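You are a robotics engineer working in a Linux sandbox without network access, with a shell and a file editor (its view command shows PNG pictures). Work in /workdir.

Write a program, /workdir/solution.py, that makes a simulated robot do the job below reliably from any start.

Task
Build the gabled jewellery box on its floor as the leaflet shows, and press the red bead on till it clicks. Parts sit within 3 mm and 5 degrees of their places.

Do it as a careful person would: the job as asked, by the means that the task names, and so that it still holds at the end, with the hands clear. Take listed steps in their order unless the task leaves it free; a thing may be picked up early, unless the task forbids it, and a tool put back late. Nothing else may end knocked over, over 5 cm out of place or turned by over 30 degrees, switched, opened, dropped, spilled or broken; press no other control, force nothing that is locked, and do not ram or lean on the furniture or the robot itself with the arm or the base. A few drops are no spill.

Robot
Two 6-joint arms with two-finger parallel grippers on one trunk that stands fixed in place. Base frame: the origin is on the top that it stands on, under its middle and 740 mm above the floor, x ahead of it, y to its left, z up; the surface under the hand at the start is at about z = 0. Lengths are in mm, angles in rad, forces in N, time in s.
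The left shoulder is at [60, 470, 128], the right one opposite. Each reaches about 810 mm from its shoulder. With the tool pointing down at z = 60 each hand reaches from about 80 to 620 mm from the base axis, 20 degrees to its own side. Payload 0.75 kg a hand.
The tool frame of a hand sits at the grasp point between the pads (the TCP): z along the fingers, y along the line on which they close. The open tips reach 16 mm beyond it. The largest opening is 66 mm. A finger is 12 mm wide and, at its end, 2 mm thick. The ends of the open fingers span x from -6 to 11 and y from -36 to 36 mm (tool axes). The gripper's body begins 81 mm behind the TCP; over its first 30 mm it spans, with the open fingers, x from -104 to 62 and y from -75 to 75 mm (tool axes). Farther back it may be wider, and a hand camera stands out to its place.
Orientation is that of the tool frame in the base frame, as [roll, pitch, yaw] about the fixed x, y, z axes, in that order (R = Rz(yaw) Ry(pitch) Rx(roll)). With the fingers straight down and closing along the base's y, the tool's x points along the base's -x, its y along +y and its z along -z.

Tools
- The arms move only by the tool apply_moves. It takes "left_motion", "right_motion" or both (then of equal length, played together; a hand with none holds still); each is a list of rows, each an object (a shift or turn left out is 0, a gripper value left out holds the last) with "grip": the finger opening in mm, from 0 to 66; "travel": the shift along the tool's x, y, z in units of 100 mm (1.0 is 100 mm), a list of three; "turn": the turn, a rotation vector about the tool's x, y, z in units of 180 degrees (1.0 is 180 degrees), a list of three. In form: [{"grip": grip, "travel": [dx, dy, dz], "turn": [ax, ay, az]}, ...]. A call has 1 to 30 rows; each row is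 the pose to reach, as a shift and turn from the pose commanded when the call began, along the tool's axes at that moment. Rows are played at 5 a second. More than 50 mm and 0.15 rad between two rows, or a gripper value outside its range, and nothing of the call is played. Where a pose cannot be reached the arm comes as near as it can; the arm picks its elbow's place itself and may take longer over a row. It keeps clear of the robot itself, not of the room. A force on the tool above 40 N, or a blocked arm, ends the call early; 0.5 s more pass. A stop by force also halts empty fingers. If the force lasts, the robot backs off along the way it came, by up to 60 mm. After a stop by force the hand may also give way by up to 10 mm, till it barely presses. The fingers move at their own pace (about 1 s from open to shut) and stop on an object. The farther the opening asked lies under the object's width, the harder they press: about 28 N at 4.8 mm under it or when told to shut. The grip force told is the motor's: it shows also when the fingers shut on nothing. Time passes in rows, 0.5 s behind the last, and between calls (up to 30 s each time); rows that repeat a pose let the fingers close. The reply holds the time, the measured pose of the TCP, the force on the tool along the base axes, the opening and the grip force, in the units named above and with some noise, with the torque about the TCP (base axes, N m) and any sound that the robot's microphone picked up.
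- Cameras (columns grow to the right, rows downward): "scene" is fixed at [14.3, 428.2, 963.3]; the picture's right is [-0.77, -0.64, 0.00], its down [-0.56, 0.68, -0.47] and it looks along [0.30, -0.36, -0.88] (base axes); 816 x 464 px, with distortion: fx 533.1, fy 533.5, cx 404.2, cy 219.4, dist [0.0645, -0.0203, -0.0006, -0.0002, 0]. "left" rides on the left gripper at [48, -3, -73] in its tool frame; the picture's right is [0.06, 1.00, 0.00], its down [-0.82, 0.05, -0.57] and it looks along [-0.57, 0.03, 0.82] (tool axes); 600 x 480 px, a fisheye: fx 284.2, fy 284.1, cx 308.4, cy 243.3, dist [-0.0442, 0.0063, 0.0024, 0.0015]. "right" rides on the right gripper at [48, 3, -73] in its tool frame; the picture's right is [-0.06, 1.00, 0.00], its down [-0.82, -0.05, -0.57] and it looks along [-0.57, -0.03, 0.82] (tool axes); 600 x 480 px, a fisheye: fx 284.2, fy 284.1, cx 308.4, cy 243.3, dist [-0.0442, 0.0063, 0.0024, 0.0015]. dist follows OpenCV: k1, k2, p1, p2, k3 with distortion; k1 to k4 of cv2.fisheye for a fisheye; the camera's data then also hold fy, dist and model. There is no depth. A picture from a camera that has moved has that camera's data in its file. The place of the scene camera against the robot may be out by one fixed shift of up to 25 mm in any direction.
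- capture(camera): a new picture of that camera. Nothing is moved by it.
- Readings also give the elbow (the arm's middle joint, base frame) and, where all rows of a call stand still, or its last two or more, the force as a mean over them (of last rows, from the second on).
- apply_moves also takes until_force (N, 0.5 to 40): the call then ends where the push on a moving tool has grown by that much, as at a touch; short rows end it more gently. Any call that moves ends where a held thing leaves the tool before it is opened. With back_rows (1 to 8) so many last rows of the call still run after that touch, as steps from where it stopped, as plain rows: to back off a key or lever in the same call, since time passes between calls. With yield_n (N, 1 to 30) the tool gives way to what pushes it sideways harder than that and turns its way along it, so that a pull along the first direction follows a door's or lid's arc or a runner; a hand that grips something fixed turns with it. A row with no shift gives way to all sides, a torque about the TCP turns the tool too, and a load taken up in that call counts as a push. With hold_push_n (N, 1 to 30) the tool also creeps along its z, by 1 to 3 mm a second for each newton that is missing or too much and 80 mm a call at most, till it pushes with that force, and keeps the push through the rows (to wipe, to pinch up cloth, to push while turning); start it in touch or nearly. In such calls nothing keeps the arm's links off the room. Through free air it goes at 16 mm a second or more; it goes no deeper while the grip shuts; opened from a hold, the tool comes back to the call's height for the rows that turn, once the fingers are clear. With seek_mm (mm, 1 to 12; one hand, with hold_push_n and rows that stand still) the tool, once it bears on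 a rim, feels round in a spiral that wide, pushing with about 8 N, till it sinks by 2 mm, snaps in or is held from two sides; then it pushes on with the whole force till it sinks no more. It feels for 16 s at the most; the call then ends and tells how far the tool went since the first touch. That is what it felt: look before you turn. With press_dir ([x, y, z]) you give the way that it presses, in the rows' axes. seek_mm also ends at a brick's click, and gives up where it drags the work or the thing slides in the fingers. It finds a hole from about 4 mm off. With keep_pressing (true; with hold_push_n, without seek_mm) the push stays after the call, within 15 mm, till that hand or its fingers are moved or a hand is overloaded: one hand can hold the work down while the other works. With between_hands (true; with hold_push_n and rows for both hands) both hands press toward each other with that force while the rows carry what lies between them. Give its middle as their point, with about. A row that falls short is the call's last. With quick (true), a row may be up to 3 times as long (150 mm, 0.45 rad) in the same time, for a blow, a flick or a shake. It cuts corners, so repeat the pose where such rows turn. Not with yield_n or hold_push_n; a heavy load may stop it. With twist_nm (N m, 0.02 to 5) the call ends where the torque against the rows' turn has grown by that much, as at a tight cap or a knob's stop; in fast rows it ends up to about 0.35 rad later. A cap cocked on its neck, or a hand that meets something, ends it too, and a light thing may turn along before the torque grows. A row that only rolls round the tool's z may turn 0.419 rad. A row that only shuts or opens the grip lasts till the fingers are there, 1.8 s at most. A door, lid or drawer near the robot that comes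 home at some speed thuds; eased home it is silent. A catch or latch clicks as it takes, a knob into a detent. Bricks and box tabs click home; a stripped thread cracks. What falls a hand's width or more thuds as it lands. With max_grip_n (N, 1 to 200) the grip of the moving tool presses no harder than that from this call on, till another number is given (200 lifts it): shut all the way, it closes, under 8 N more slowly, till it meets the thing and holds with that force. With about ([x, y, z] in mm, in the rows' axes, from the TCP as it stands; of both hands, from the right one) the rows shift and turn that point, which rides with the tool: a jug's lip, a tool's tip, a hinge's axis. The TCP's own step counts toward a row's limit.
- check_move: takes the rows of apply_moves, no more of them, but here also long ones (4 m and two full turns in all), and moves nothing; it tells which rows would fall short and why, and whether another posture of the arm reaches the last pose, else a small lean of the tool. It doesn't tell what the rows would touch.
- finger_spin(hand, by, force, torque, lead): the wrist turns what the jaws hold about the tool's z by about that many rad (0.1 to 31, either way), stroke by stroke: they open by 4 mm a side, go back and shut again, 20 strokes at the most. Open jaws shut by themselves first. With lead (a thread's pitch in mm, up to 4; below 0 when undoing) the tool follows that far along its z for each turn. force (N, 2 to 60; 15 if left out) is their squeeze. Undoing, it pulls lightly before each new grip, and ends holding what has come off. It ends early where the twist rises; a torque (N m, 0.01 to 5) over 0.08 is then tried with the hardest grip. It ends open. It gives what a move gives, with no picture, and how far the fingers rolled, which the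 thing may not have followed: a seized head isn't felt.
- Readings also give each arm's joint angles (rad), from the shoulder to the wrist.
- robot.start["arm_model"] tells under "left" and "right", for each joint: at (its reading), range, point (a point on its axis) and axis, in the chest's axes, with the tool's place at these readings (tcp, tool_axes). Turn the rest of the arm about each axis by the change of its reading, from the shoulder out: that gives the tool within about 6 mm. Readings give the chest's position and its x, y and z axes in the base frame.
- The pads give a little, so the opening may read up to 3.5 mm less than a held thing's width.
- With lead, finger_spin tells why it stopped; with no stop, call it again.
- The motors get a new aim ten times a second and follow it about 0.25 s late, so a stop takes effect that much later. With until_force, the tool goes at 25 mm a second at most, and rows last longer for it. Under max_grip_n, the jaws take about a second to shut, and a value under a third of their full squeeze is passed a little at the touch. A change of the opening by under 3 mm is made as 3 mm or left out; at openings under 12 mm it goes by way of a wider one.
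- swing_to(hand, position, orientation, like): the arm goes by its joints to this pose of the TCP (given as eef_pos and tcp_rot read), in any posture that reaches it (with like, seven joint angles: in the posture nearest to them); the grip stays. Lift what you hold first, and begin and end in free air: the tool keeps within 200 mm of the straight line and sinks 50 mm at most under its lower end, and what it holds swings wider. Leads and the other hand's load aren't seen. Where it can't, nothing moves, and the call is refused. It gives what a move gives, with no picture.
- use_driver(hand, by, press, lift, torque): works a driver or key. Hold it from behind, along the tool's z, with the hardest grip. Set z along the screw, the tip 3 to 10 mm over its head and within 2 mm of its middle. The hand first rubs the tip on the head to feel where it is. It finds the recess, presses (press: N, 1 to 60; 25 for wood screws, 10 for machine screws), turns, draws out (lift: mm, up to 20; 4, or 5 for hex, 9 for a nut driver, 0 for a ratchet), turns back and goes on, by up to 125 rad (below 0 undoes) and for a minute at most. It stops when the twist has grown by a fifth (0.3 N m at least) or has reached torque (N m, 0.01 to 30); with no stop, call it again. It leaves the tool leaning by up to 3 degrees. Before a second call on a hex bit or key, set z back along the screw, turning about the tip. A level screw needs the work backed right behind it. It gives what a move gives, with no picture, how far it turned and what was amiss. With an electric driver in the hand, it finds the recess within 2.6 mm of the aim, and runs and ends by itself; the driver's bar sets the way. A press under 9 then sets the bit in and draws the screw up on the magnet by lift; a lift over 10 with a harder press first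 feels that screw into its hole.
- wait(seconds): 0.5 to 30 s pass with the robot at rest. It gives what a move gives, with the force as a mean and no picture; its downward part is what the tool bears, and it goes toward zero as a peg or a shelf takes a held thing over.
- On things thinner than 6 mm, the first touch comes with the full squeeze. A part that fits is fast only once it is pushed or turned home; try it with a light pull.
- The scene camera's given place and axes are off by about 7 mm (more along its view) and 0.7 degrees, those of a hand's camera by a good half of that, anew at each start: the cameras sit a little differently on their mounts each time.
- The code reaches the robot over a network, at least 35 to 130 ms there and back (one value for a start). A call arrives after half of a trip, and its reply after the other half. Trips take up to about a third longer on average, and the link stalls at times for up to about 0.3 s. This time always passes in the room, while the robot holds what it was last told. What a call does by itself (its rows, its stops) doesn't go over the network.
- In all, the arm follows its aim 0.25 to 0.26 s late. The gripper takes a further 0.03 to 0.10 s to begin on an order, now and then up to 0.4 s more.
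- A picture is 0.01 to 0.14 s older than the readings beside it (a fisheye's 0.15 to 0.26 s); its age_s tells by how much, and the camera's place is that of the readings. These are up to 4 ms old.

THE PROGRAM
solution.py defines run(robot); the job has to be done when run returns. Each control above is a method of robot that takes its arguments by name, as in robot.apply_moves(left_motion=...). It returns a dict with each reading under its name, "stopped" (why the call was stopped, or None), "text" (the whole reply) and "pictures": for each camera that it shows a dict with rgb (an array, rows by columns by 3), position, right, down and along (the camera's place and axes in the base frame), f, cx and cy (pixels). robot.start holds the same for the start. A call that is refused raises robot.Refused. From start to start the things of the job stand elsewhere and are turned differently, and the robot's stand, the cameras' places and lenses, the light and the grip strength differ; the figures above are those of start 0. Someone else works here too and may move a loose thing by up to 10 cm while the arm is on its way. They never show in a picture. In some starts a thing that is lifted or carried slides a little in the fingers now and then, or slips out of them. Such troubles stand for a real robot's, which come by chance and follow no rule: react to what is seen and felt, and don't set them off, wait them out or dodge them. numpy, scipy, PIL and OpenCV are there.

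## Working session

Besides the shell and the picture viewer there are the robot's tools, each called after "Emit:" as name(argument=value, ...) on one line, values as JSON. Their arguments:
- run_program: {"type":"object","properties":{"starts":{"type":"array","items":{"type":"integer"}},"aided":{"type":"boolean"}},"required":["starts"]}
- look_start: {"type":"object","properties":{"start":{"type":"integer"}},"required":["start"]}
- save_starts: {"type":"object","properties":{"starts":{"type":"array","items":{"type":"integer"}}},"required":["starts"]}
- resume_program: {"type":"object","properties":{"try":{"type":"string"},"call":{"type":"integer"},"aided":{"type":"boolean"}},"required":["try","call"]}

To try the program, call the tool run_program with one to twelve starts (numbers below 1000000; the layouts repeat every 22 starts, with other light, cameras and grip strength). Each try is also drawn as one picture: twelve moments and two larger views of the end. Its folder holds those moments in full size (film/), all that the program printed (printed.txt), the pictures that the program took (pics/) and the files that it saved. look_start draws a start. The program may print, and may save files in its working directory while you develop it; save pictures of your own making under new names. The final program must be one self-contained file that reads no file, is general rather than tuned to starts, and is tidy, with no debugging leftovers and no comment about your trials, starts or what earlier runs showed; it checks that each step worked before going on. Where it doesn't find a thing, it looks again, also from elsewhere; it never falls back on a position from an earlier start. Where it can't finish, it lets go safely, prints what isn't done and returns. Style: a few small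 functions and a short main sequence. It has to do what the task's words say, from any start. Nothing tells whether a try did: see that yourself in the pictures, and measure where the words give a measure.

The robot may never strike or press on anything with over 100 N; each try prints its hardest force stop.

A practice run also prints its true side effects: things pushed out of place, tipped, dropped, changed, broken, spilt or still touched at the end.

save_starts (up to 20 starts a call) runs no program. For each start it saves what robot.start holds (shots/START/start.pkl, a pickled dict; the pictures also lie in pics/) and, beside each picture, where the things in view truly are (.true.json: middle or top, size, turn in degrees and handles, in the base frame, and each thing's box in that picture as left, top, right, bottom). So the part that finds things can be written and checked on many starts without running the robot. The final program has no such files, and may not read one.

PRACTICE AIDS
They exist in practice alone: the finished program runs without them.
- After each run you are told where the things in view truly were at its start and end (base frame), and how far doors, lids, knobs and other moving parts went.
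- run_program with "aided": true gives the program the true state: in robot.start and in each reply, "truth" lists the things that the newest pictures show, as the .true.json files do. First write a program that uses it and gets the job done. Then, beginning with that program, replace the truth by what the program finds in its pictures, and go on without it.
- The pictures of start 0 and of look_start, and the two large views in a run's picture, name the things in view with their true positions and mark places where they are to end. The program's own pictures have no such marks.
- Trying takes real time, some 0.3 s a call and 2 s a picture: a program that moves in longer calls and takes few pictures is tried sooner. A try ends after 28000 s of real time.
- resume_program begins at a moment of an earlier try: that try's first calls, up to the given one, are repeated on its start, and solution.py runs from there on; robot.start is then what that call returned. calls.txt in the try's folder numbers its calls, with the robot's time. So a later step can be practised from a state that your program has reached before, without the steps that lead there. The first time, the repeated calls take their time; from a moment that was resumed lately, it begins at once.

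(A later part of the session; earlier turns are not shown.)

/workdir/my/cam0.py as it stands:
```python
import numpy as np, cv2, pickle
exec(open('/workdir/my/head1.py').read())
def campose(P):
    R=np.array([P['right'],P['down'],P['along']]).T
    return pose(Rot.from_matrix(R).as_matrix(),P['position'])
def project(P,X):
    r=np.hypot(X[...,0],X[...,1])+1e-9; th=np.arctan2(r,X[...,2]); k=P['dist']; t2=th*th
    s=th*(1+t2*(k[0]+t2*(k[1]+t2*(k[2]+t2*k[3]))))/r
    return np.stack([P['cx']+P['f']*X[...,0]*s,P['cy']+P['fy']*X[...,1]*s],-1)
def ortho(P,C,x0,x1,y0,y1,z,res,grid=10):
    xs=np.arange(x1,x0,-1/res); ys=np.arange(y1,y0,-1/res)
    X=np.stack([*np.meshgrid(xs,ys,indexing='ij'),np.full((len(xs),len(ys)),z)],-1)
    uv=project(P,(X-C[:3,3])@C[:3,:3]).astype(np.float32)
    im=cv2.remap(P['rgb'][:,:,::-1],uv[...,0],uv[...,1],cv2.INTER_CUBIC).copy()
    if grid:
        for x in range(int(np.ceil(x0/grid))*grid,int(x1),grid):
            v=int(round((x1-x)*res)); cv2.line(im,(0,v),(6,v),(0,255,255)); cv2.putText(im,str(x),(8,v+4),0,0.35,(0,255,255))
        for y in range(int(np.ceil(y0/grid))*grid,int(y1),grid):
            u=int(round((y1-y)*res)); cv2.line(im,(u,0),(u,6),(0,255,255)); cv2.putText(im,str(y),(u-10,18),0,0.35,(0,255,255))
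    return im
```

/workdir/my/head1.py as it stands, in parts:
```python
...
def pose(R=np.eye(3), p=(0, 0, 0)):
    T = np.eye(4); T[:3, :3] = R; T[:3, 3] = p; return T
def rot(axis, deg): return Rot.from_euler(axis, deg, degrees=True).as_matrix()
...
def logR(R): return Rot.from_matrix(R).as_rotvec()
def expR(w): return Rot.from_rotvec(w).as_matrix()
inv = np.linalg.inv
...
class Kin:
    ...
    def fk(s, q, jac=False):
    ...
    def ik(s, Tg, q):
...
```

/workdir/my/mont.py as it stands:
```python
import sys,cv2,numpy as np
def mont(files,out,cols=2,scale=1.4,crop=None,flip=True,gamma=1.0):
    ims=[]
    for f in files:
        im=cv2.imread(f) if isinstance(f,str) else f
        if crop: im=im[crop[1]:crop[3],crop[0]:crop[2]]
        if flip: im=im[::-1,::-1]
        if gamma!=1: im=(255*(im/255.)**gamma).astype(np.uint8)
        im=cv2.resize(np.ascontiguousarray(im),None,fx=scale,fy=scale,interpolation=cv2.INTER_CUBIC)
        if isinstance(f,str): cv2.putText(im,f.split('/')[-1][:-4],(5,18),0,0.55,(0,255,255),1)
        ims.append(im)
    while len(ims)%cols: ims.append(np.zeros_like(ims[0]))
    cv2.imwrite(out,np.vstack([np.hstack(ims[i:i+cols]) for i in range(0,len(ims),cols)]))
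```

View /workdir/my/a.png

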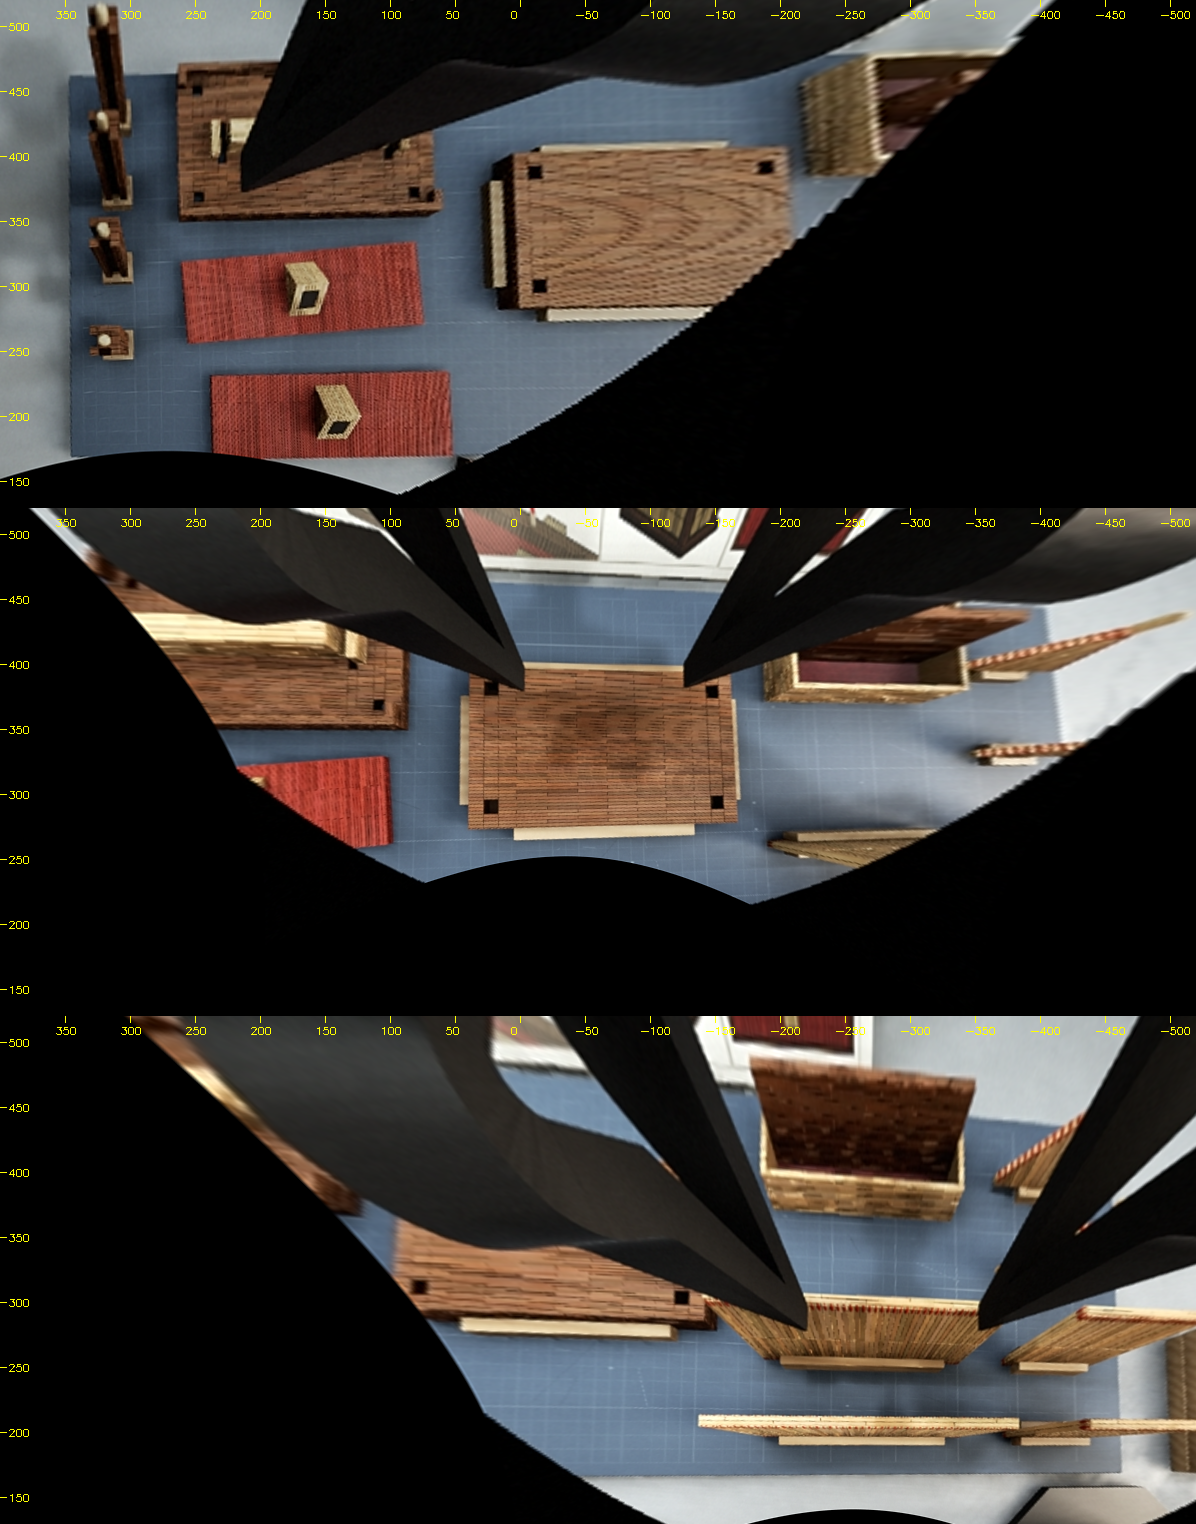

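```bash
cd /workdir/my; cat > vis0.py <<'EOF'
import numpy as np, cv2, pickle, itertools
from scipy.spatial import ConvexHull
from cam0 import *
MATS=['table','blue','brown','pale','red','dark','felt','pine','edge','finger']
COL=np.array([[170,173,175],[100,125,155],[140,98,72],[215,190,140],[185,72,65],[25,22,22],[85,40,48],[205,180,140],[110,90,70],[35,35,33]],float)
M={m:i for i,m in enumerate(MATS)}
def box(x,y,z):
    x,y,z=[(-a,a) if np.isscalar(a) else a for a in (x,y,z)]
    return np.array(list(itertools.product(x,y,z)),float)
def lathe(*rz,n=16):
    a=np.arange(n)*2*np.pi/n
    return np.vstack([np.c_[r*np.cos(a),r*np.sin(a),np.full(n,z)] for r,z in rz])
class Shape:
    def __init__(s,solids):
        s.verts=np.vstack([v for _,v in solids]); pl=[]; mat=[]; E=[]; s.first=[]; k=0
        for si,(m,v) in enumerate(solids):
            eq=ConvexHull(v).equations; eq=eq[np.unique(eq.round(4)+0.,axis=0,return_index=True)[1]]
            on=np.abs(v@eq[:,:3].T+eq[:,3])<1e-3
            for i,j in itertools.combinations(range(len(v)),2):
                f=np.flatnonzero(on[i]&on[j])
                if len(f)==2: E.append((k+i,k+j,len(pl)+f[0],len(pl)+f[1]))
            s.first.append(len(pl)); k+=len(v)
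            ms=m.split('/')
            mat+=[M[ms[0] if e[2]>0.9 else ms[-1]] for e in eq]; pl+=list(eq)
        s.planes=np.array(pl); s.mat=np.array(mat); s.edges=np.array(E)
        s.solid=np.searchsorted(s.first,np.arange(len(pl)),'right')-1
        s.lo,s.hi=s.verts.min(0),s.verts.max(0)
    def cast(s,o,D):
        depth=np.full(len(D),np.inf); face=np.zeros(len(D),int)
        with np.errstate(divide='ignore',invalid='ignore'):
            a,b=(s.lo-o)/D,(s.hi-o)/D
            near=np.flatnonzero(np.maximum(np.minimum(a,b).max(1),0)<np.maximum(a,b).min(1))
            if len(near):
                den=s.planes[:,:3]@D[near].T; t=-(s.planes[:,:3]@o+s.planes[:,3])[:,None]/den
                ent=np.where(den<0,t,-np.inf)
                t0=np.maximum.reduceat(ent,s.first); t1=np.minimum.reduceat(np.where(den>=0,t,np.inf),s.first)
                t0=np.where((t0<t1)&(t0>0),t0,np.inf); k=t0.argmin(0)
                depth[near]=t0.min(0); face[near]=np.where(s.solid[:,None]==k,ent,-np.inf).argmax(0)
        return depth,face
class Part:
    def __init__(s,name,shape,T): s.name,s.shape,s.T=name,shape,T
def unproject(P,uv):
    m=(uv-[P['cx'],P['cy']])/[P['f'],P['fy']]; r=np.linalg.norm(m,axis=-1)+1e-9; th=r.copy(); k=P['dist']
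    for _ in range(6):
        t2=th*th; th=r/(1+t2*(k[0]+t2*(k[1]+t2*(k[2]+t2*k[3]))))
    return np.concatenate([m*(np.sin(th)/r)[...,None],np.cos(th)[...,None]],-1)
def cast(parts,C,D):
    D=D@C[:3,:3].T; o=C[:3,3]
    depth=np.where(D[:,2]<-0.01,o[2]/np.maximum(-D[:,2],0.01),5000.); mat=np.zeros(len(D),int); who=np.full(len(D),-1); N=np.tile([0,0,1.],(len(D),1))
    for i,p in enumerate(parts):
        R=p.T[:3,:3]; d,f=p.shape.cast((o-p.T[:3,3])@R,D@R); h=d<depth
        depth[h]=d[h]; mat[h]=p.shape.mat[f[h]]; who[h]=i; N[h]=p.shape.planes[f[h],:3]@R.T
    return depth,mat,who,N
def feat(rgb):
    l=np.log(np.asarray(rgb,np.float32)+10)
    return np.stack([l[...,0]-l[...,2],2*l[...,1]-l[...,0]-l[...,2],0.3*l.mean(-1)],-1)
def samples(P,C,mask,parts,which,gap=5):
    out=[]
    for i in which:
        p=parts[i]; sh=p.shape; T=inv(C)@p.T; o=inv(T)[:3,3]
        front=sh.planes[:,:3]@o+sh.planes[:,3]>0; E=sh.edges; fa,fb=front[E[:,2]],front[E[:,3]]
        sharp=(sh.planes[E[:,2],:3]*sh.planes[E[:,3],:3]).sum(1)<0.8
        ids=np.flatnonzero((fa^fb)|(fa&fb&sharp)); A,B=sh.verts[E[ids,0]],sh.verts[E[ids,1]]
        a,b=A-o,B-o; ang=np.arctan2(np.linalg.norm(np.cross(a,b),axis=1),(a*b).sum(1))
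        n=np.clip((ang*P['f']/gap).round(),1,80).astype(int); e=np.repeat(np.arange(len(ids)),n)
        fr=(np.arange(len(e))-np.repeat(np.cumsum(n)-n,n)+0.5)/n[e]
        X=A[e]+fr[:,None]*(B-A)[e]; Xc=X@T[:3,:3].T+T[:3,3]
        uv=project(P,Xc); t=project(P,Xc+1e-3*(B-A)[e]@T[:3,:3].T)-uv; t/=np.linalg.norm(t,axis=1)[:,None]+1e-12
        u=np.clip(uv.round().astype(int),0,[mask.shape[1]-1,mask.shape[0]-1]); ok=mask[u[:,1],u[:,0]]&(Xc[:,2]>0)
        out.append(dict(part=np.full(len(e),i)[ok],edge=ids[e][ok],fr=fr[ok],X=X[ok],uv=uv[ok],n=np.c_[-t[:,1],t[:,0]][ok],dist=np.linalg.norm(Xc,axis=1)[ok]))
    S={k:np.concatenate([o[k] for o in out]) for k in out[0]}
    n=len(S['uv']); uv=np.vstack([S['uv']+k*S['n'] for k in (-0.05,0.05,-2,2)])
    depth,mat,who,N=[a.reshape(4,n,*a.shape[1:]) for a in cast(parts,C,unproject(P,uv))]
    F=feat(COL[mat]*(0.45+0.55*np.clip(N[...,2:],0,1)))
    d=F[1]-F[0]; size=np.linalg.norm(d,axis=1)
    ok=(np.abs(depth[:2].min(0)-S['dist'])<1.0)&(size>0.12)&(np.abs(F[0]-F[2]).sum(1)<0.05)&(np.abs(F[1]-F[3]).sum(1)<0.05)&(mat!=M['finger']).all(0)
    S.update(fa=F[0],fb=F[1],ma=mat[0],mb=mat[1])
    return {k:v[ok] for k,v in S.items()}
def match(P,S,R):
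    W=3; t=np.arange(-R-W,R+W+0.01,0.5); n=S['n']; tan=np.c_[n[:,1],-n[:,0]]
    img=P['rgb'].astype(np.float32); prof=0
    for k in (-2,0,2):
        uv=((S['uv']+k*tan)[:,None]+t[:,None]*n[:,None]).astype(np.float32)
        prof=prof+cv2.remap(img,uv[...,0],uv[...,1],cv2.INTER_LINEAR)/3
    cs=np.concatenate([np.zeros_like(prof[:,:1]),np.cumsum(prof,1)],1); w=2*W; c=np.arange(w,len(t)-w)
    A=(cs[:,c-1]-cs[:,c-w])/(w-1); B=(cs[:,c+w+1]-cs[:,c+2])/(w-1)
    FA,FB=feat(A),feat(B); d=S['fb']-S['fa']; size=np.linalg.norm(d,axis=1)
    step=((FB-FA)*d[:,None]).sum(2)/size[:,None]**2
    off=lambda F,f: (((F-f[:,None])*[1,1,0.7])**2).sum(2)
    fit=np.exp(-(off(FA,S['fa'])+off(FB,S['fb']))/(2*0.35**2))
    sc=np.clip(step,0,1.5)*fit*np.exp(-0.3*(t[c]/R)**2)
    k=sc.argmax(1); r=np.arange(len(k))
    dc=(B-A)[r,k]; g=(prof[:,2:]-prof[:,:-2]); g=np.clip((g*dc[:,None]).sum(2),0,None)**2
    loc=t[c][k]
    for _ in range(3):
        wt=g*np.exp(-0.5*((t[1:-1]-loc[:,None])/1.3)**2)+1e-9; loc=(wt*t[1:-1]).sum(1)/wt.sum(1)
    S['hit']=S['uv']+loc[:,None]*n; S['score']=sc[r,k]; S['w']=np.clip((sc[r,k]-0.1)/0.3,0,1)
    return S
def step6(x): return pose(expR(x[3:]),x[:3])
def fitcam(P,C,mask,parts,which,Rs=(12,8,5,3,3),sig=(10,0.1)):
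    C0=C.copy()
    for R in Rs:
        S=match(P,samples(P,C,mask,parts,which),R)
        Ts=np.array([p.T for p in parts])[S['part']]; Xw=np.einsum('nij,nj->ni',Ts[:,:3,:3],S['X'])+Ts[:,:3,3]
        for it in range(6):
            X=(Xw-C[:3,3])@C[:3,:3]; uv=project(P,X); r=((uv-S['hit'])*S['n']).sum(1)
            G=np.stack([((project(P,X+0.01*e)-uv)*S['n']).sum(1)/0.01 for e in np.eye(3)],1)
            Jm=-np.c_[G,np.cross(X,G)]; s=max(0.6,R/2*0.75**it); w=S['w']/(1+(r/s)**2)**2
            D=inv(C0)@C; L=np.repeat(1/np.array(sig)**2,3)*4
            x=-np.linalg.solve(Jm.T@(w[:,None]*Jm)+np.diag(L),Jm.T@(w*r)+L*np.r_[D[:3,3],logR(D[:3,:3])])
            C=C@step6(x)
    S['r']=r
    return C,S
def overlay(P,C,parts,S=None,scale=2,mask=None,gamma=0.8):
    im=cv2.resize((255*(P['rgb'][:,:,::-1]/255.)**gamma).astype(np.uint8),None,fx=scale,fy=scale,interpolation=cv2.INTER_CUBIC)
    for p in parts:
        sh=p.shape; T=inv(C)@p.T; A,B=sh.verts[sh.edges[:,0]],sh.verts[sh.edges[:,1]]
        n=np.clip(np.linalg.norm(B-A,axis=1)/0.8,2,300).astype(int); e=np.repeat(np.arange(len(n)),n); fr=(np.arange(len(e))-np.repeat(np.cumsum(n)-n,n)+0.5)/n[e]
        X=(A[e]+fr[:,None]*(B-A)[e])@T[:3,:3].T+T[:3,3]; X=X[X[:,2]>0]
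        uv=project(P,X); ok=(uv>0).all(1)&(uv<[599,479]).all(1); X=X[ok]; uv=uv[ok]; d=np.linalg.norm(X,axis=1)
        if not len(X): continue
        vis=cast(parts,C,X/d[:,None])[0]>d-0.3
        u=((uv[vis]+0.5)*scale-0.5).round().astype(int); im[u[:,1],u[:,0]]=(0,255,0)
    if S is not None:
        for h,w in zip(S['hit'],S['w']):
            if w>0.3: cv2.circle(im,tuple(((h+0.5)*scale-0.5).round().astype(int).tolist()),1,(255,0,255),-1)
    return im
EOF
cat > kit0.py <<'EOF'
from vis0 import *
D=dict(bx0=170,bx1=465,by0=-470,by1=350,cx=340,cy=-72,fx=57,fy=95,fz=26,hx=40.5,hy=79.5,hs=4,cl_in=0.5,cl_w=8,cl_h=20,cl_ly=66,cl_lx=40,
 sock=9,sock_h=21,post_z=22,post_h=75,post_w=8,gr_w=3.2,gr_d=4,dow_r=3.2,
 hold_w=8,hold_h=20,hold_l=60,hold_s=28,hold_g=20,
 fr_t=8,lip_h=13,lip_w=4,lip_r=14,lip_y=5,rib_w=8,rib_l=61,rib_h=24,slot_x=16,slot_y0=61,slot_y1=68,blk_x=13,blk_y1=74,blk_h=16,fh_s=4,
 pa_t=4,do_w=10,do_a=-21,do_b=21,do_c=0,do_h=25,
 g_tab=8,g_sh=3,g_w=43.5,g_top=52,g_ten=2.5,
 in_h=24,in_t=3,in_d=2.5,in_dl=67,be_h=12,be_w=8.5,be_hy=64.5,be_hs=3.3,pin_r=2.5,g_t=2.5)
def solids(D):
    globals().update(D); S={}
    q=list(itertools.product((-1,1),(-1,1))); c=np.array([cx,cy,0])
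    b=[('blue/edge',box((bx0,bx1),(by0,by1),(0,12))),('brown',box(fx,fy,(12,fz))+c)]
    b+=[('dark',box(hs,hs,(fz-1,fz+0.02))+c+[i*hx,j*hy,0]) for i,j in q]
    for i in (-1,1):
        b+=[('pine',box((i*(fx+cl_in),i*(fx+cl_in+cl_w)),cl_ly,(12,cl_h))+c),('pine',box(cl_lx,(i*(fy+cl_in),i*(fy+cl_in+cl_w)),(12,cl_h))+c)]
    b+=[('pine',box(sock,sock,(12,sock_h))+[x,312,0]) for x in (260,318,376,434)]
    b+=[('pine',box(hold_w,l,(12,hold_h))+[x,y,0]) for x,y,l in [(206,-275,hold_l),(264,-275,hold_l),(206,-422,hold_s),(264,-422,hold_s),(334,-422,hold_g),(409,-422,hold_g)]]
    S['board']=b
    w=post_w; z=(0,post_h); g=w-gr_d
    S['post']=[('brown',v) for v in [box((-g,w),(-w,g),z),box((-w,-g),(-w,-gr_w),z),box((gr_w,w),(g,w),z),box((-w,-gr_w),(gr_w,w),z)]]+[('pale',lathe((dow_r,post_h),(dow_r,107-post_z-1.5),(dow_r-1,107-post_z)))]
    S['long']=[('pale',box(2.5,75,(0,75)))]; S['short']=[('pale',box(2.5,36,(0,75)))]
    f=[('brown',box(57,95,(0,fr_t))),('pale',box(rib_w,rib_l,(fr_t,rib_h)))]
    f+=[('dark',box(fh_s,fh_s,(fr_t-1,fr_t+0.02))+[i*hx,j*hy,0]) for i,j in q]
    for i in (-1,1):
        f+=[('brown',box((i*57,i*(57-lip_w)),95,(fr_t,lip_h))),('dark',box(slot_x,(i*slot_y0,i*slot_y1),(fr_t-1,fr_t+0.02))),('pale',box(blk_x,(i*slot_y1,i*blk_y1),(fr_t,blk_h)))]
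    f+=[('brown',box((i*(57-lip_w),i*(57-lip_r)),(j*95,j*(95-lip_y)),(fr_t,lip_h))) for i,j in q]
    S['frame']=f
    S['panel']=[('red',box(31,88,(0,pa_t))),('pale',np.array([[x,y,z] for y in (-do_w,do_w) for x,z in [(do_a,pa_t),(do_b,pa_t),(do_c,do_h)]]))]
    S['gable']=[('pale',np.array([[x,y,z] for x in (-g_t,g_t) for y,z in [(-g_w,g_tab),(g_w,g_tab),(-g_w,g_tab+g_sh),(g_w,g_tab+g_sh),(0,g_top)]])),('pale',box(g_t,g_ten,(g_top-5,65)))]
    S['insert']=[('pale',box((i*37,i*(37-in_t)),70.5,(0,in_h))) for i in (-1,1)]+[('pale',box(37-in_t,(i*70.5,i*(70.5-in_t)),(0,in_h))) for i in (-1,1)]+[('felt',box(36,70,(0,3))),('brown',box(in_d,in_dl,(0,52)))]
    S['beam']=[('brown',box(be_w,88,(0,be_h))),('pale',lathe((pin_r,be_h),(pin_r,20),(pin_r-0.7,21)))]+[('dark',box(be_hs,be_hs,(be_h-1,be_h+0.02))+[0,i*be_hy,0]) for i in (-1,1)]
    return S
def layout(D,SH):
    at=lambda n,x,y,z,a=0: Part(n,SH[n],pose(rot('z',a),(x,y,z)))
    return [at('board',0,0,0)]+[at('post',x,312,D['post_z']) for x in (260,318,376,434)]+[at('long',x,-275,12) for x in (206,264)]+[at('short',x,-422,12) for x in (206,264)]+[at('gable',x,-422,12) for x in (334,409)]+[at('frame',412,170,12),at('insert',416,-275,12),at('panel',303,170,12),at('panel',215,170,12),at('beam',140,-35,0,76-90)]
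def masks(log):
    out={}
    for side in ('left','right'):
        g=np.percentile([l['pic']['rgb'].max(2) for l in log if l['side']==side],85,axis=0)
        m=(g>95).astype(np.uint8); m[:2]=0;m[-2:]=0;m[:,:2]=0;m[:,-2:]=0; m[250:,:160]=0; m[250:,450:]=0
        out[side]=cv2.erode(m,np.ones((11,11)))>0
    return out
EOF
cat > t1.py <<'EOF'
from kit0 import *
import time
log=pickle.load(open('../runs/005_start13/log.pkl','rb')); mk=masks(log)
SH={k:Shape(v) for k,v in solids(D).items()}; parts=layout(D,SH)
ims=[]
for i in (11,25,31,37):
    l=log[i]; P=l['pic']; C=campose(P); t=time.time()
    C2,S=fitcam(P,C,mk[l['side']],parts,range(len(parts)),Rs=(30,20,12,8,5,3))
    print(i,time.time()-t,(C2-C)[:3,3].round(1),np.degrees(logR(C2[:3,:3]@C[:3,:3].T)).round(2),len(S['w']),((np.abs(S['r'])<1)&(S['w']>0.3)).mean())
    ims.append(overlay(P,C2,parts,S,1.5)[:480][::-1,::-1])
from mont import mont
mont(ims,'a.png',2,1,flip=False)
EOF
python3 t1.py
```

```text
11 0.47216796875 [-4.5 -4.2  0.9] [ 1.44 -2.1  -0.88] 727 0.5199449793672627
25 0.3091156482696533 [-9.2  3.  -2.8] [-3.63 -5.05 -0.87] 606 0.6122112211221122
31 0.2908647060394287 [ 1.  10.3  0.6] [-5.7   0.23 -0.53] 611 0.5384615384615384
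37 0.2896265983581543 [-1.6  2.2  4. ] [-4.38 -0.06 -0.05] 653 0.5834609494640123
```

View /workdir/my/a.png

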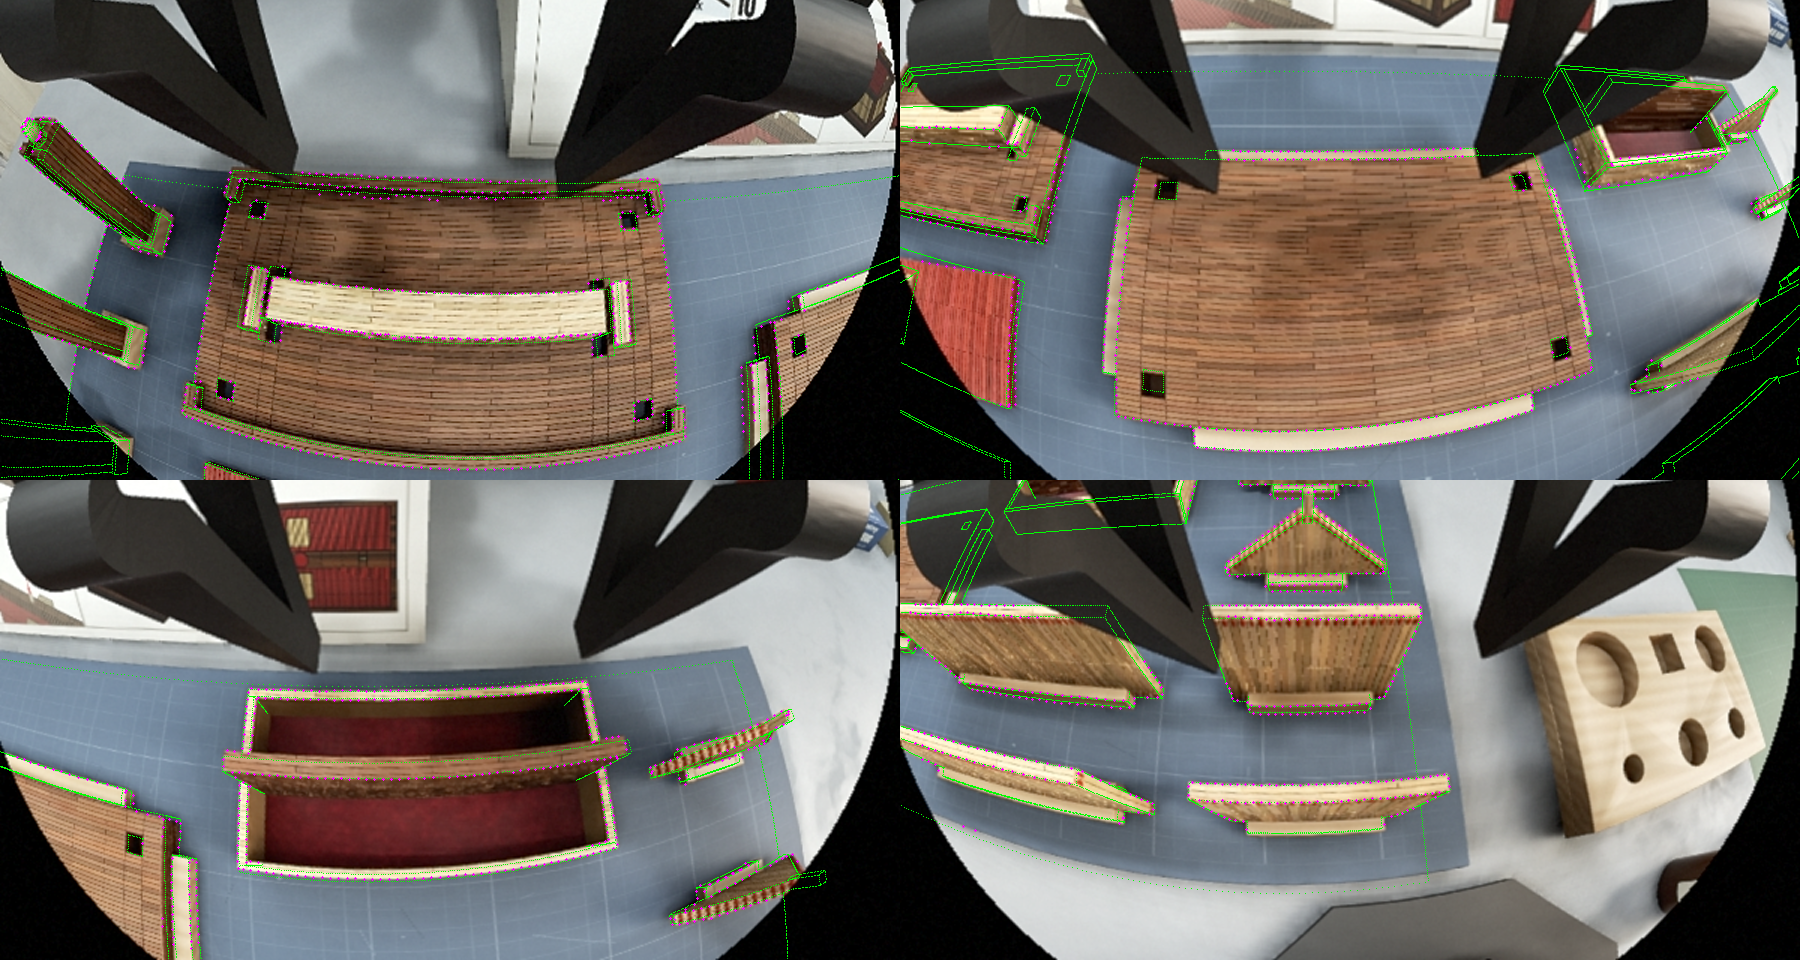

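```bash
cd /workdir/my; cat > ba0.py <<'EOF'
from kit0 import *
import kit0, time
log=pickle.load(open('../runs/005_start13/log.pkl','rb')); mk=masks(log)
D.update(bx1=472,by0=-486,by1=352,bx0=170)
def world(D):
    sol=solids(D); V={k:np.vstack([v for _,v in s]) for k,s in sol.items()}
    ps=layout(D,{k:None for k in sol})
    return [V[p.name]@p.T[:3,:3].T+p.T[:3,3] for p in ps]
keys=list(D); D0=dict(D)
Cs=[campose(l['pic']) for l in log]
for rnd,R in enumerate((8,6,4,3,3,3)):
    SH={k:Shape(v) for k,v in solids(D).items()}; parts=layout(D,SH)
    W=world(D); off=np.cumsum([0]+[len(w) for w in W]); W=np.vstack(W)
    dW=np.stack([(np.vstack(world({**D,k:D[k]+0.01}))-W)/0.01 for k in keys],-1); solids(D)
    H=np.eye(len(keys))*0.3; g=0.3*np.array([D[k]-D0[k] for k in keys])*0.2; st=[]
    for i,l in enumerate(log):
        P=l['pic']; which=[j for j,p in enumerate(parts) if not(p.name=='panel' and i>17)]
        Cs[i],S=fitcam(P,Cs[i],mk[l['side']],parts,which,Rs=(30,20,12,8,5) if rnd==0 else (R,))
        if rnd==0: Cs[i],S=fitcam(P,Cs[i],mk[l['side']],parts,which,Rs=(R,))
        C=Cs[i]; E=np.array([parts[p].shape.edges[e,:2]+off[p] for p,e in zip(S['part'],S['edge'])]); fr=S['fr'][:,None]
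        Xw=W[E[:,0]]*(1-fr)+W[E[:,1]]*fr; dX=dW[E[:,0]]*(1-fr[...,None])+dW[E[:,1]]*fr[...,None]
        X=(Xw-C[:3,3])@C[:3,:3]; uv=project(P,X); r=((uv-S['hit'])*S['n']).sum(1)
        G=np.stack([((project(P,X+0.01*e)-uv)*S['n']).sum(1)/0.01 for e in np.eye(3)],1)
        Jc=-np.c_[G,np.cross(X,G)]; Jd=np.einsum('ni,nik->nk',G@C[:3,:3].T,dX)
        w=S['w']/(1+(r/(R/3))**2)**2
        Hcc=Jc.T@(w[:,None]*Jc); Hcd=Jc.T@(w[:,None]*Jd); K=np.linalg.solve(Hcc,Hcd)
        H+=Jd.T@(w[:,None]*Jd)-Hcd.T@K; g+=Jd.T@(w*r)-K.T@(Jc.T@(w*r))
        st.append(((np.abs(r)<0.7)&(S['w']>0.3)).mean())
    x=-np.linalg.solve(H,g)
    for k,v in zip(keys,x): D[k]=round(D[k]+v,2)
    print(rnd,np.mean(st).round(3),np.min(st).round(2),flush=True)
sd=np.sqrt(np.diag(inv(H)))
print(', '.join(f'{k}={D[k]}'+('?' if s>0.2 else '') for k,s in zip(keys,sd)))
print(np.round(st,2))
pickle.dump((D,Cs),open('ba0.pkl','wb'))
EOF
time python3 ba0.py
```

```text
0 0.429 0.3
1 0.714 0.53
2 0.755 0.62
3 0.759 0.62
4 0.761 0.62
5 0.762 0.62
bx0=174.24, bx1=473.57, by0=-489.83, by1=349.86, cx=339.0, cy=-70.03, fx=55.85, fy=94.88, fz=27.76, hx=40.96, hy=80.03, hs=4.98, cl_in=0.53, cl_w=8.96, cl_h=19.69, cl_ly=66.66, cl_lx=39.36, sock=11.01, sock_h=23.12, post_z=23.56, post_h=75.93, post_w=7.89, gr_w=3.25, gr_d=4.0, dow_r=2.91, hold_w=8.85, hold_h=23.23, hold_l=59.92?, hold_s=28.22, hold_g=21.4, fr_t=7.75, lip_h=14.52, lip_w=5.31, lip_r=14.91, lip_y=5.83, rib_w=8.01, rib_l=58.95, rib_h=23.67, slot_x=15.81, slot_y0=58.81, slot_y1=65.13, blk_x=12.01, blk_y1=71.06, blk_h=16.67, fh_s=3.98, pa_t=5.28, do_w=11.04, do_a=-16.98, do_b=22.52, do_c=2.91, do_h=25.18, g_tab=7.6, g_sh=3.65?, g_w=43.67, g_top=55.07, g_ten=1.72, in_h=25.73, in_t=3.76, in_d=3.51, in_dl=66.75, be_h=10.53, be_w=8.49, be_hy=62.91?, be_hs=2.78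, pin_r=2.54, g_t=2.71
[0.81 0.78 0.83 0.86 0.86 0.86 0.62 0.64 0.67 0.81 0.81 0.78 0.72 0.71
 0.75 0.75 0.79 0.74 0.67 0.74 0.7  0.68 0.83 0.85 0.79 0.8  0.8  0.78
 0.85 0.77 0.82 0.81 0.67 0.77 0.65 0.72 0.66 0.78 0.79 0.76]
real	0m25.507s
user	0m47.206s
sys	0m2.336s
```

```bash
cd /workdir/my; cat > cal0.py <<'EOF'
from kit0 import *
from scipy.optimize import least_squares
log=pickle.load(open('../runs/005_start13/log.pkl','rb')); D,Cs=pickle.load(open('ba0.pkl','rb'))
st=pickle.load(open('../shots/13/start.pkl','rb'))
np.set_printoptions(precision=2,suppress=True,linewidth=160)
for side in ('left','right'):
    k=Kin(st,side); idx=[i for i,l in enumerate(log) if l['side']==side]
    X0=inv(log[idx[0]]['T'])@campose(log[idx[0]]['pic']); print(X0[:3])
    Q=[k.ik(log[i]['T'],log[i]['q']) for i in idx]
    print('ik-q',np.abs(np.array(Q)-[log[i]['q'] for i in idx]).max(0)*1000)
    def grav(q):
        T,Jm=k.fk(q,True); 
        # torque features: hand mass at 90 behind tcp, forearm, upper arm
        ax=Jm[3:].T; out=[]
        hand=T[:3,3]-110*T[:3,2]; wr=T[:3,3]-199.7*T[:3,2]
        tz=lambda P:(Jm[:3].T+np.cross(ax,P-T[:3,3]))[:,2]
        th=tz(hand); tw=tz(wr); tw[3:]=0
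        sh=np.array([60,470 if side=='left' else -470,128]); 
        el=np.zeros(6); el[1]=th[1]-th[2]
        return -(th*1.0+tw*0.5+el*1.0)/500
    G=np.array([grav(q) for q in Q]); E=np.array([log[i]['q']-log[i]['qc'] for i in idx])
    def res(x,mode):
        out=[]
        for i,q,g,e in zip(idx,Q,G,E):
            dq=x[:6]+(x[12:18]*g if mode>0 else 0)+(x[18:24]*np.tanh(e/0.002) if mode>1 else 0)
            B=step6(np.r_[x[24:27],x[27:30]]) if mode>2 else np.eye(4)
            C=B@k.fk(q+dq)@X0@step6(x[6:12]); d=inv(C)@Cs[i]
            out.append(np.r_[d[:3,3],150*logR(d[:3,:3])])
        return np.r_[np.ravel(out),x[:6]*3,x[6:9]/10,x[9:12]*20,x[12:24]*3,x[24:27]/10,x[27:]*10]
    for mode in range(4):
        r=least_squares(res,np.zeros(30),args=(mode,)); e=r.fun[:6*len(idx)].reshape(-1,6); x=r.x
        print(side,mode,'rms',np.sqrt((e**2).mean(0)),'off',np.degrees(x[:6]),'cam',x[6:9],np.degrees(x[9:12]),'flex',np.degrees(x[12:18]),'lash',np.degrees(x[18:24]),x[24:27],np.degrees(x[27:]))
EOF
time python3 cal0.py
```

```text
[[  0.06  -0.82  -0.57  47.77]
 [  1.     0.05   0.03  -3.15]
 [ -0.    -0.58   0.82 -72.37]]
ik-q [1.48 2.06 1.66 1.92 2.6  2.47]
left 0 rms [0.62 0.56 0.48 0.38 0.32 0.31] off [ 0.63  0.07  0.09 -1.77 -0.21  0.37] cam [-2.58 -0.9  -4.39] [-0.39 -0.17  0.08] flex [0. 0. 0. 0. 0. 0.] lash [0. 0. 0. 0. 0. 0.] [0. 0. 0.] [0. 0. 0.]
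left 1 rms [0.6  0.55 0.47 0.34 0.3  0.29] off [ 0.63  0.03  0.76 -1.8  -0.19  0.38] cam [-2.54 -1.1  -4.32] [-0.34 -0.17  0.08] flex [-0.    0.03 -0.88 -2.11  2.91 -0.01] lash [0. 0. 0. 0. 0. 0.] [0. 0. 0.] [0. 0. 0.]
left 2 rms [0.63 0.51 0.46 0.34 0.29 0.29] off [ 0.63  0.05  0.69 -1.8  -0.2   0.39] cam [-2.58 -1.06 -4.36] [-0.35 -0.18  0.08] flex [-0.    0.04 -0.78 -1.91  2.48 -0.01] lash [ 0.02 -0.03 -0.02  0.   -0.01  0.03] [0. 0. 0.] [0. 0. 0.]
left 3 rms [0.23 0.29 0.24 0.17 0.2  0.17] off [ 0.25  0.22  0.43 -1.48 -0.39  0.14] cam [-2.47 -0.88 -4.51] [-0.44 -0.29 -0.  ] flex [ 0.   -0.02  0.03  0.82  0.56  0.  ] lash [ 0.    0.04  0.02  0.03 -0.01  0.04] [-0.01 -0.71 -0.53] [ 0.12 -0.46 -0.24]
[[ -0.06  -0.82  -0.57  47.33]
 [  1.    -0.05  -0.03   3.39]
 [ -0.    -0.57   0.82 -73.25]]
ik-q [1.54 1.76 2.87 4.03 1.85 4.55]
right 0 rms [2.31 1.34 1.03 0.39 0.43 0.37] off [ 0.96  0.74 -0.79 -3.86  1.56  2.4 ] cam [ 3.12 -1.26 -4.69] [-0.3  -0.07 -0.24] flex [0. 0. 0. 0. 0. 0.] lash [0. 0. 0. 0. 0. 0.] [0. 0. 0.] [0. 0. 0.]
right 1 rms [2.14 1.36 0.99 0.54 0.38 0.27] off [ 0.93  1.36 -0.55 -3.85  1.23  2.41] cam [ 3.06 -0.21 -6.45] [-0.29 -0.11 -0.26] flex [ 0.   -0.29 -0.09 -5.88 -6.94  0.03] lash [0. 0. 0. 0. 0. 0.] [0. 0. 0.] [0. 0. 0.]
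right 2 rms [1.87 1.32 0.92 0.58 0.52 0.48] off [ 0.94  1.48 -1.55 -3.82  1.17  2.43] cam [ 2.9   0.08 -7.04] [-0.35 -0.14 -0.27] flex [-0.   -0.29  1.15 -8.85 -8.53  0.02] lash [ 0.11 -0.08  0.01  0.25 -0.14 -0.  ] [0. 0. 0.] [0. 0. 0.]
right 3 rms [0.27 0.27 0.31 0.17 0.25 0.18] off [ 0.45  0.04  0.48 -3.76  1.07  2.73] cam [ 2.83 -3.05 -5.47] [-0.54  0.05 -0.12] flex [-0.   -0.06  0.11 -0.46 -0.22  0.01] lash [-0.01  0.01 -0.    0.02  0.03 -0.05] [0.17 0.84 0.41] [-0.39  0.01  0.82]
real	0m5.119s
user	0m5.194s
sys	0m0.092s
```

```bash
cd /workdir
cat > my/head2.py <<'EOF'
import numpy as np, pickle
from scipy.spatial.transform import Rotation as Rot

def pose(R=np.eye(3), p=(0, 0, 0)):
    T = np.eye(4); T[:3, :3] = R; T[:3, 3] = p; return T
def rot(axis, deg): return Rot.from_euler(axis, deg, degrees=True).as_matrix()
def rpy(v): return Rot.from_euler('xyz', v).as_matrix()
def logR(R): return Rot.from_matrix(R).as_rotvec()
def expR(w): return Rot.from_rotvec(w).as_matrix()
inv = np.linalg.inv
DOWN = np.diag([-1., 1., -1.])
def down(yaw=0, pitch=0, roll=0):
    return rot('z', yaw) @ rot('y', -pitch) @ rot('x', roll) @ DOWN
def Rz(a): c, s = np.cos(a), np.sin(a); return np.array([[c, -s, 0], [s, c, 0], [0, 0, 1]])
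def Ry(a): c, s = np.cos(a), np.sin(a); return np.array([[c, 0, s], [0, 1, 0], [-s, 0, c]])
UP, FORE, HAND, BEND = 305.85, 300., 199.7, 0.196
class Kin:
    def __init__(s, side): s.S = np.array([60, 470 if side == 'left' else -470, 128.]); s.sign = np.array([-1, 1, 1, -1, 1, -1]) if side == 'left' else np.ones(6)
    def fk(s, q):
        A = Rz(q[0]); B = A @ Ry(q[1] + q[2]); R = B @ Rz(q[3]) @ Ry(q[4]) @ Rz(q[5])
        return pose(R, s.S + (A @ Ry(q[1] + BEND))[:, 2] * UP + B[:, 2] * FORE + R[:, 2] * HAND)
    def ik(s, T):
        w = T[:3, 3] - HAND * T[:3, 2] - s.S; d = np.linalg.norm(w)
        e = np.arccos(np.clip((d * d - UP * UP - FORE * FORE) / (2 * UP * FORE), -1, 1))
        u = np.arccos(w[2] / d) - np.arctan2(FORE * np.sin(e), UP + FORE * np.cos(e)); a = np.arctan2(w[1], w[0])
        W = (Rz(a) @ Ry(u + e)).T @ T[:3, :3]
        return np.array([a, u - BEND, e + BEND, np.arctan2(W[1, 2], W[0, 2]), np.arccos(W[2, 2]), np.arctan2(W[2, 1], -W[2, 0])])
class Arm:
    def __init__(s, robot, side):
        s.robot, s.side = robot, side
        s.kin = Kin(side); s.read(robot.start); s.cmd = s.T.copy(); s.qc = s.q.copy()
    def read(s, r):
        s.T = pose(rpy(r[s.side + '_tcp_rot']), r[s.side + '_eef_pos']); s.q = s.kin.ik(s.T)
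        s.F = np.array(r[s.side + '_wrist_force']); s.gap = r[s.side + '_finger_gap']; s.r = r
        return r
    def swing(s, T):
        q = s.kin.ik(T)
        r = s.read(s.robot.swing_to(hand=s.side, position=list(T[:3, 3]), orientation=list(Rot.from_matrix(T[:3, :3]).as_euler('xyz')), like=list(np.insert(q * s.kin.sign, 2, 0))))
        s.cmd = T.copy(); s.qc = q
        return r
    def play(s, Ts, grip=None, **kw):
        for k in range(0, len(Ts), 30):
            rows = []
            for T in Ts[k:k + 30]:
                D = inv(s.cmd) @ T
                rows.append(dict(travel=list(D[:3, 3] / 100), turn=list(logR(D[:3, :3]) / np.pi)))
                if grip is not None: rows[-1]['grip'] = grip
            r = s.read(s.robot.apply_moves(**{s.side + '_motion': rows}, **kw))
            s.cmd = T.copy()
            if 'out of reach' in r['text'] or r['stopped']: print('!!', r['stopped'], [l for l in r['text'].split('\n') if 'reach' in l])
        s.qc = s.kin.ik(s.cmd)
        return r
    def line(s, A, B, step=35):
        d = B[:3, 3] - A[:3, 3]; w = logR(B[:3, :3] @ A[:3, :3].T)
        n = int(max(1, np.ceil(np.linalg.norm(d) / step), np.ceil(np.linalg.norm(w) / 0.13)))
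        return [pose(expR(w * i / n) @ A[:3, :3], A[:3, 3] + d * i / n) for i in range(1, n + 1)]
    def go(s, *Ts, grip=None, step=35, **kw):
        path = []; A = s.cmd
        for T in Ts: path += s.line(A, T, step); A = T
        return s.play(path, grip, **kw)
EOF
cat my/head2.py > solution.py; cat >> solution.py <<'EOF'

def run(robot):
    import time
    L, Rr = Arm(robot, 'left'), Arm(robot, 'right')
    log = []
    L.swing(pose(down(), [300, 300, 220])); Rr.swing(pose(down(), [300, -300, 220]))
    def rec(a, tag): log.append((a.side, tag, a.qc.copy(), a.q.copy(), a.F.copy(), a.r['t'], np.delete(a.r[a.side + '_joint angles'], 2) * a.kin.sign))
    for a, p, R in [(L, [380, -120, 150], down(-90, 45)), (L, [300, 10, 150], down(-60, 0)), (L, [250, 250, 200], down(0, 0)), (L, [300, 300, 220], None),
                    (Rr, [380, -70, 190], down(90, 20)), (Rr, [340, 10, 150], down(0, 45)), (Rr, [240, -400, 170], down(90, 20))]:
        if R is None: a.go(pose(down(), p)); continue
        a.go(pose(R, p)); q0 = a.qc.copy(); rec(a, 'arrive')
        a.read(robot.wait(seconds=2)); rec(a, 'wait')
        v = np.radians([1, -1, 1, 1, 1, 1])
        for k in [-2, 1, 1.05, 1.1, 1.15, 1.2, 1.3, 1.4, 1.6, 2, 1.5, 1, 0.75, 0.5, 0.25, 0, -0.25, -0.5, -1, -2]:
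            a.play([a.kin.fk(q0 + k * v)]); rec(a, k)
        a.read(robot.wait(seconds=2)); rec(a, 'wait')
        a.play([a.kin.fk(q0 + (-1) ** i * (1.2 - 0.04 * i) * v) for i in range(29)] + [a.kin.fk(q0)]); rec(a, 'dither')
    pickle.dump(log, open('log.pkl', 'wb'))
EOF
```

```text
(no output)
```

Emit:
run_program(starts=[13])

```text
start 13: the program ran to its end; ended at 187 s after 147 calls; force stops 0; side effects: none; picture: runs/006_start13/film.png
truly, at the start (base frame, mm): grooved post middle [434.0, 312.0, 60.0], turned -90.0 degrees; grooved post middle [376.0, 312.0, 60.0], turned -90.0 degrees; grooved post middle [318.0, 312.0, 60.0], turned -90.0 degrees; grooved post middle [260.0, 312.0, 60.0], turned -90.0 degrees; long wall middle [264.0, -275.0, 50.0], turned -90.0 degrees; short wall middle [264.0, -422.0, 50.0], turned -90.0 degrees; long wall middle [206.0, -275.0, 50.0], turned -90.0 degrees; short wall middle [206.0, -422.0, 50.0], turned -90.0 degrees; ring insert middle [416.0, -275.0, 38.0], turned -90.0 degrees; eaves frame middle [412.0, 170.0, 24.0], turned -90.0 degrees; pointed gable middle [334.0, -422.0, 45.0], turned -90.0 degrees; pointed gable middle [409.0, -422.0, 45.0], turned -90.0 degrees; roof panel middle [303.0, 170.0, 25.0], turned -90.0 degrees; roof panel middle [215.0, 170.0, 25.0], turned -90.0 degrees; ridge beam middle [140.0, -35.0, 11.0], turned 76.0 degrees; ridge bead middle [112.0, 123.0, 8.0], turned -144.0 degrees
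truly, at the end (base frame, mm): grooved post middle [434.0, 312.0, 60.0], turned -90.0 degrees; grooved post middle [376.0, 312.0, 60.0], turned -90.0 degrees; grooved post middle [318.0, 312.0, 60.0], turned -90.0 degrees; grooved post middle [260.0, 312.0, 60.0], turned -90.0 degrees; long wall middle [264.0, -275.0, 50.0], turned -90.0 degrees; short wall middle [264.0, -422.0, 50.0], turned -90.0 degrees; long wall middle [206.0, -275.0, 50.0], turned -90.0 degrees; short wall middle [206.0, -422.0, 50.0], turned -90.0 degrees; ring insert middle [416.0, -275.0, 38.0], turned -90.0 degrees; eaves frame middle [412.0, 170.0, 24.0], turned -90.0 degrees; pointed gable middle [334.0, -422.0, 45.0], turned -90.0 degrees; pointed gable middle [409.0, -422.0, 45.0], turned -90.0 degrees; roof panel middle [303.0, 170.0, 25.0], turned -90.0 degrees; roof panel middle [215.0, 170.0, 25.0], turned -90.0 degrees; ridge beam middle [140.0, -35.0, 11.0], turned 76.0 degrees; ridge bead middle [112.0, 123.0, 8.0], turned -144.0 degrees
```

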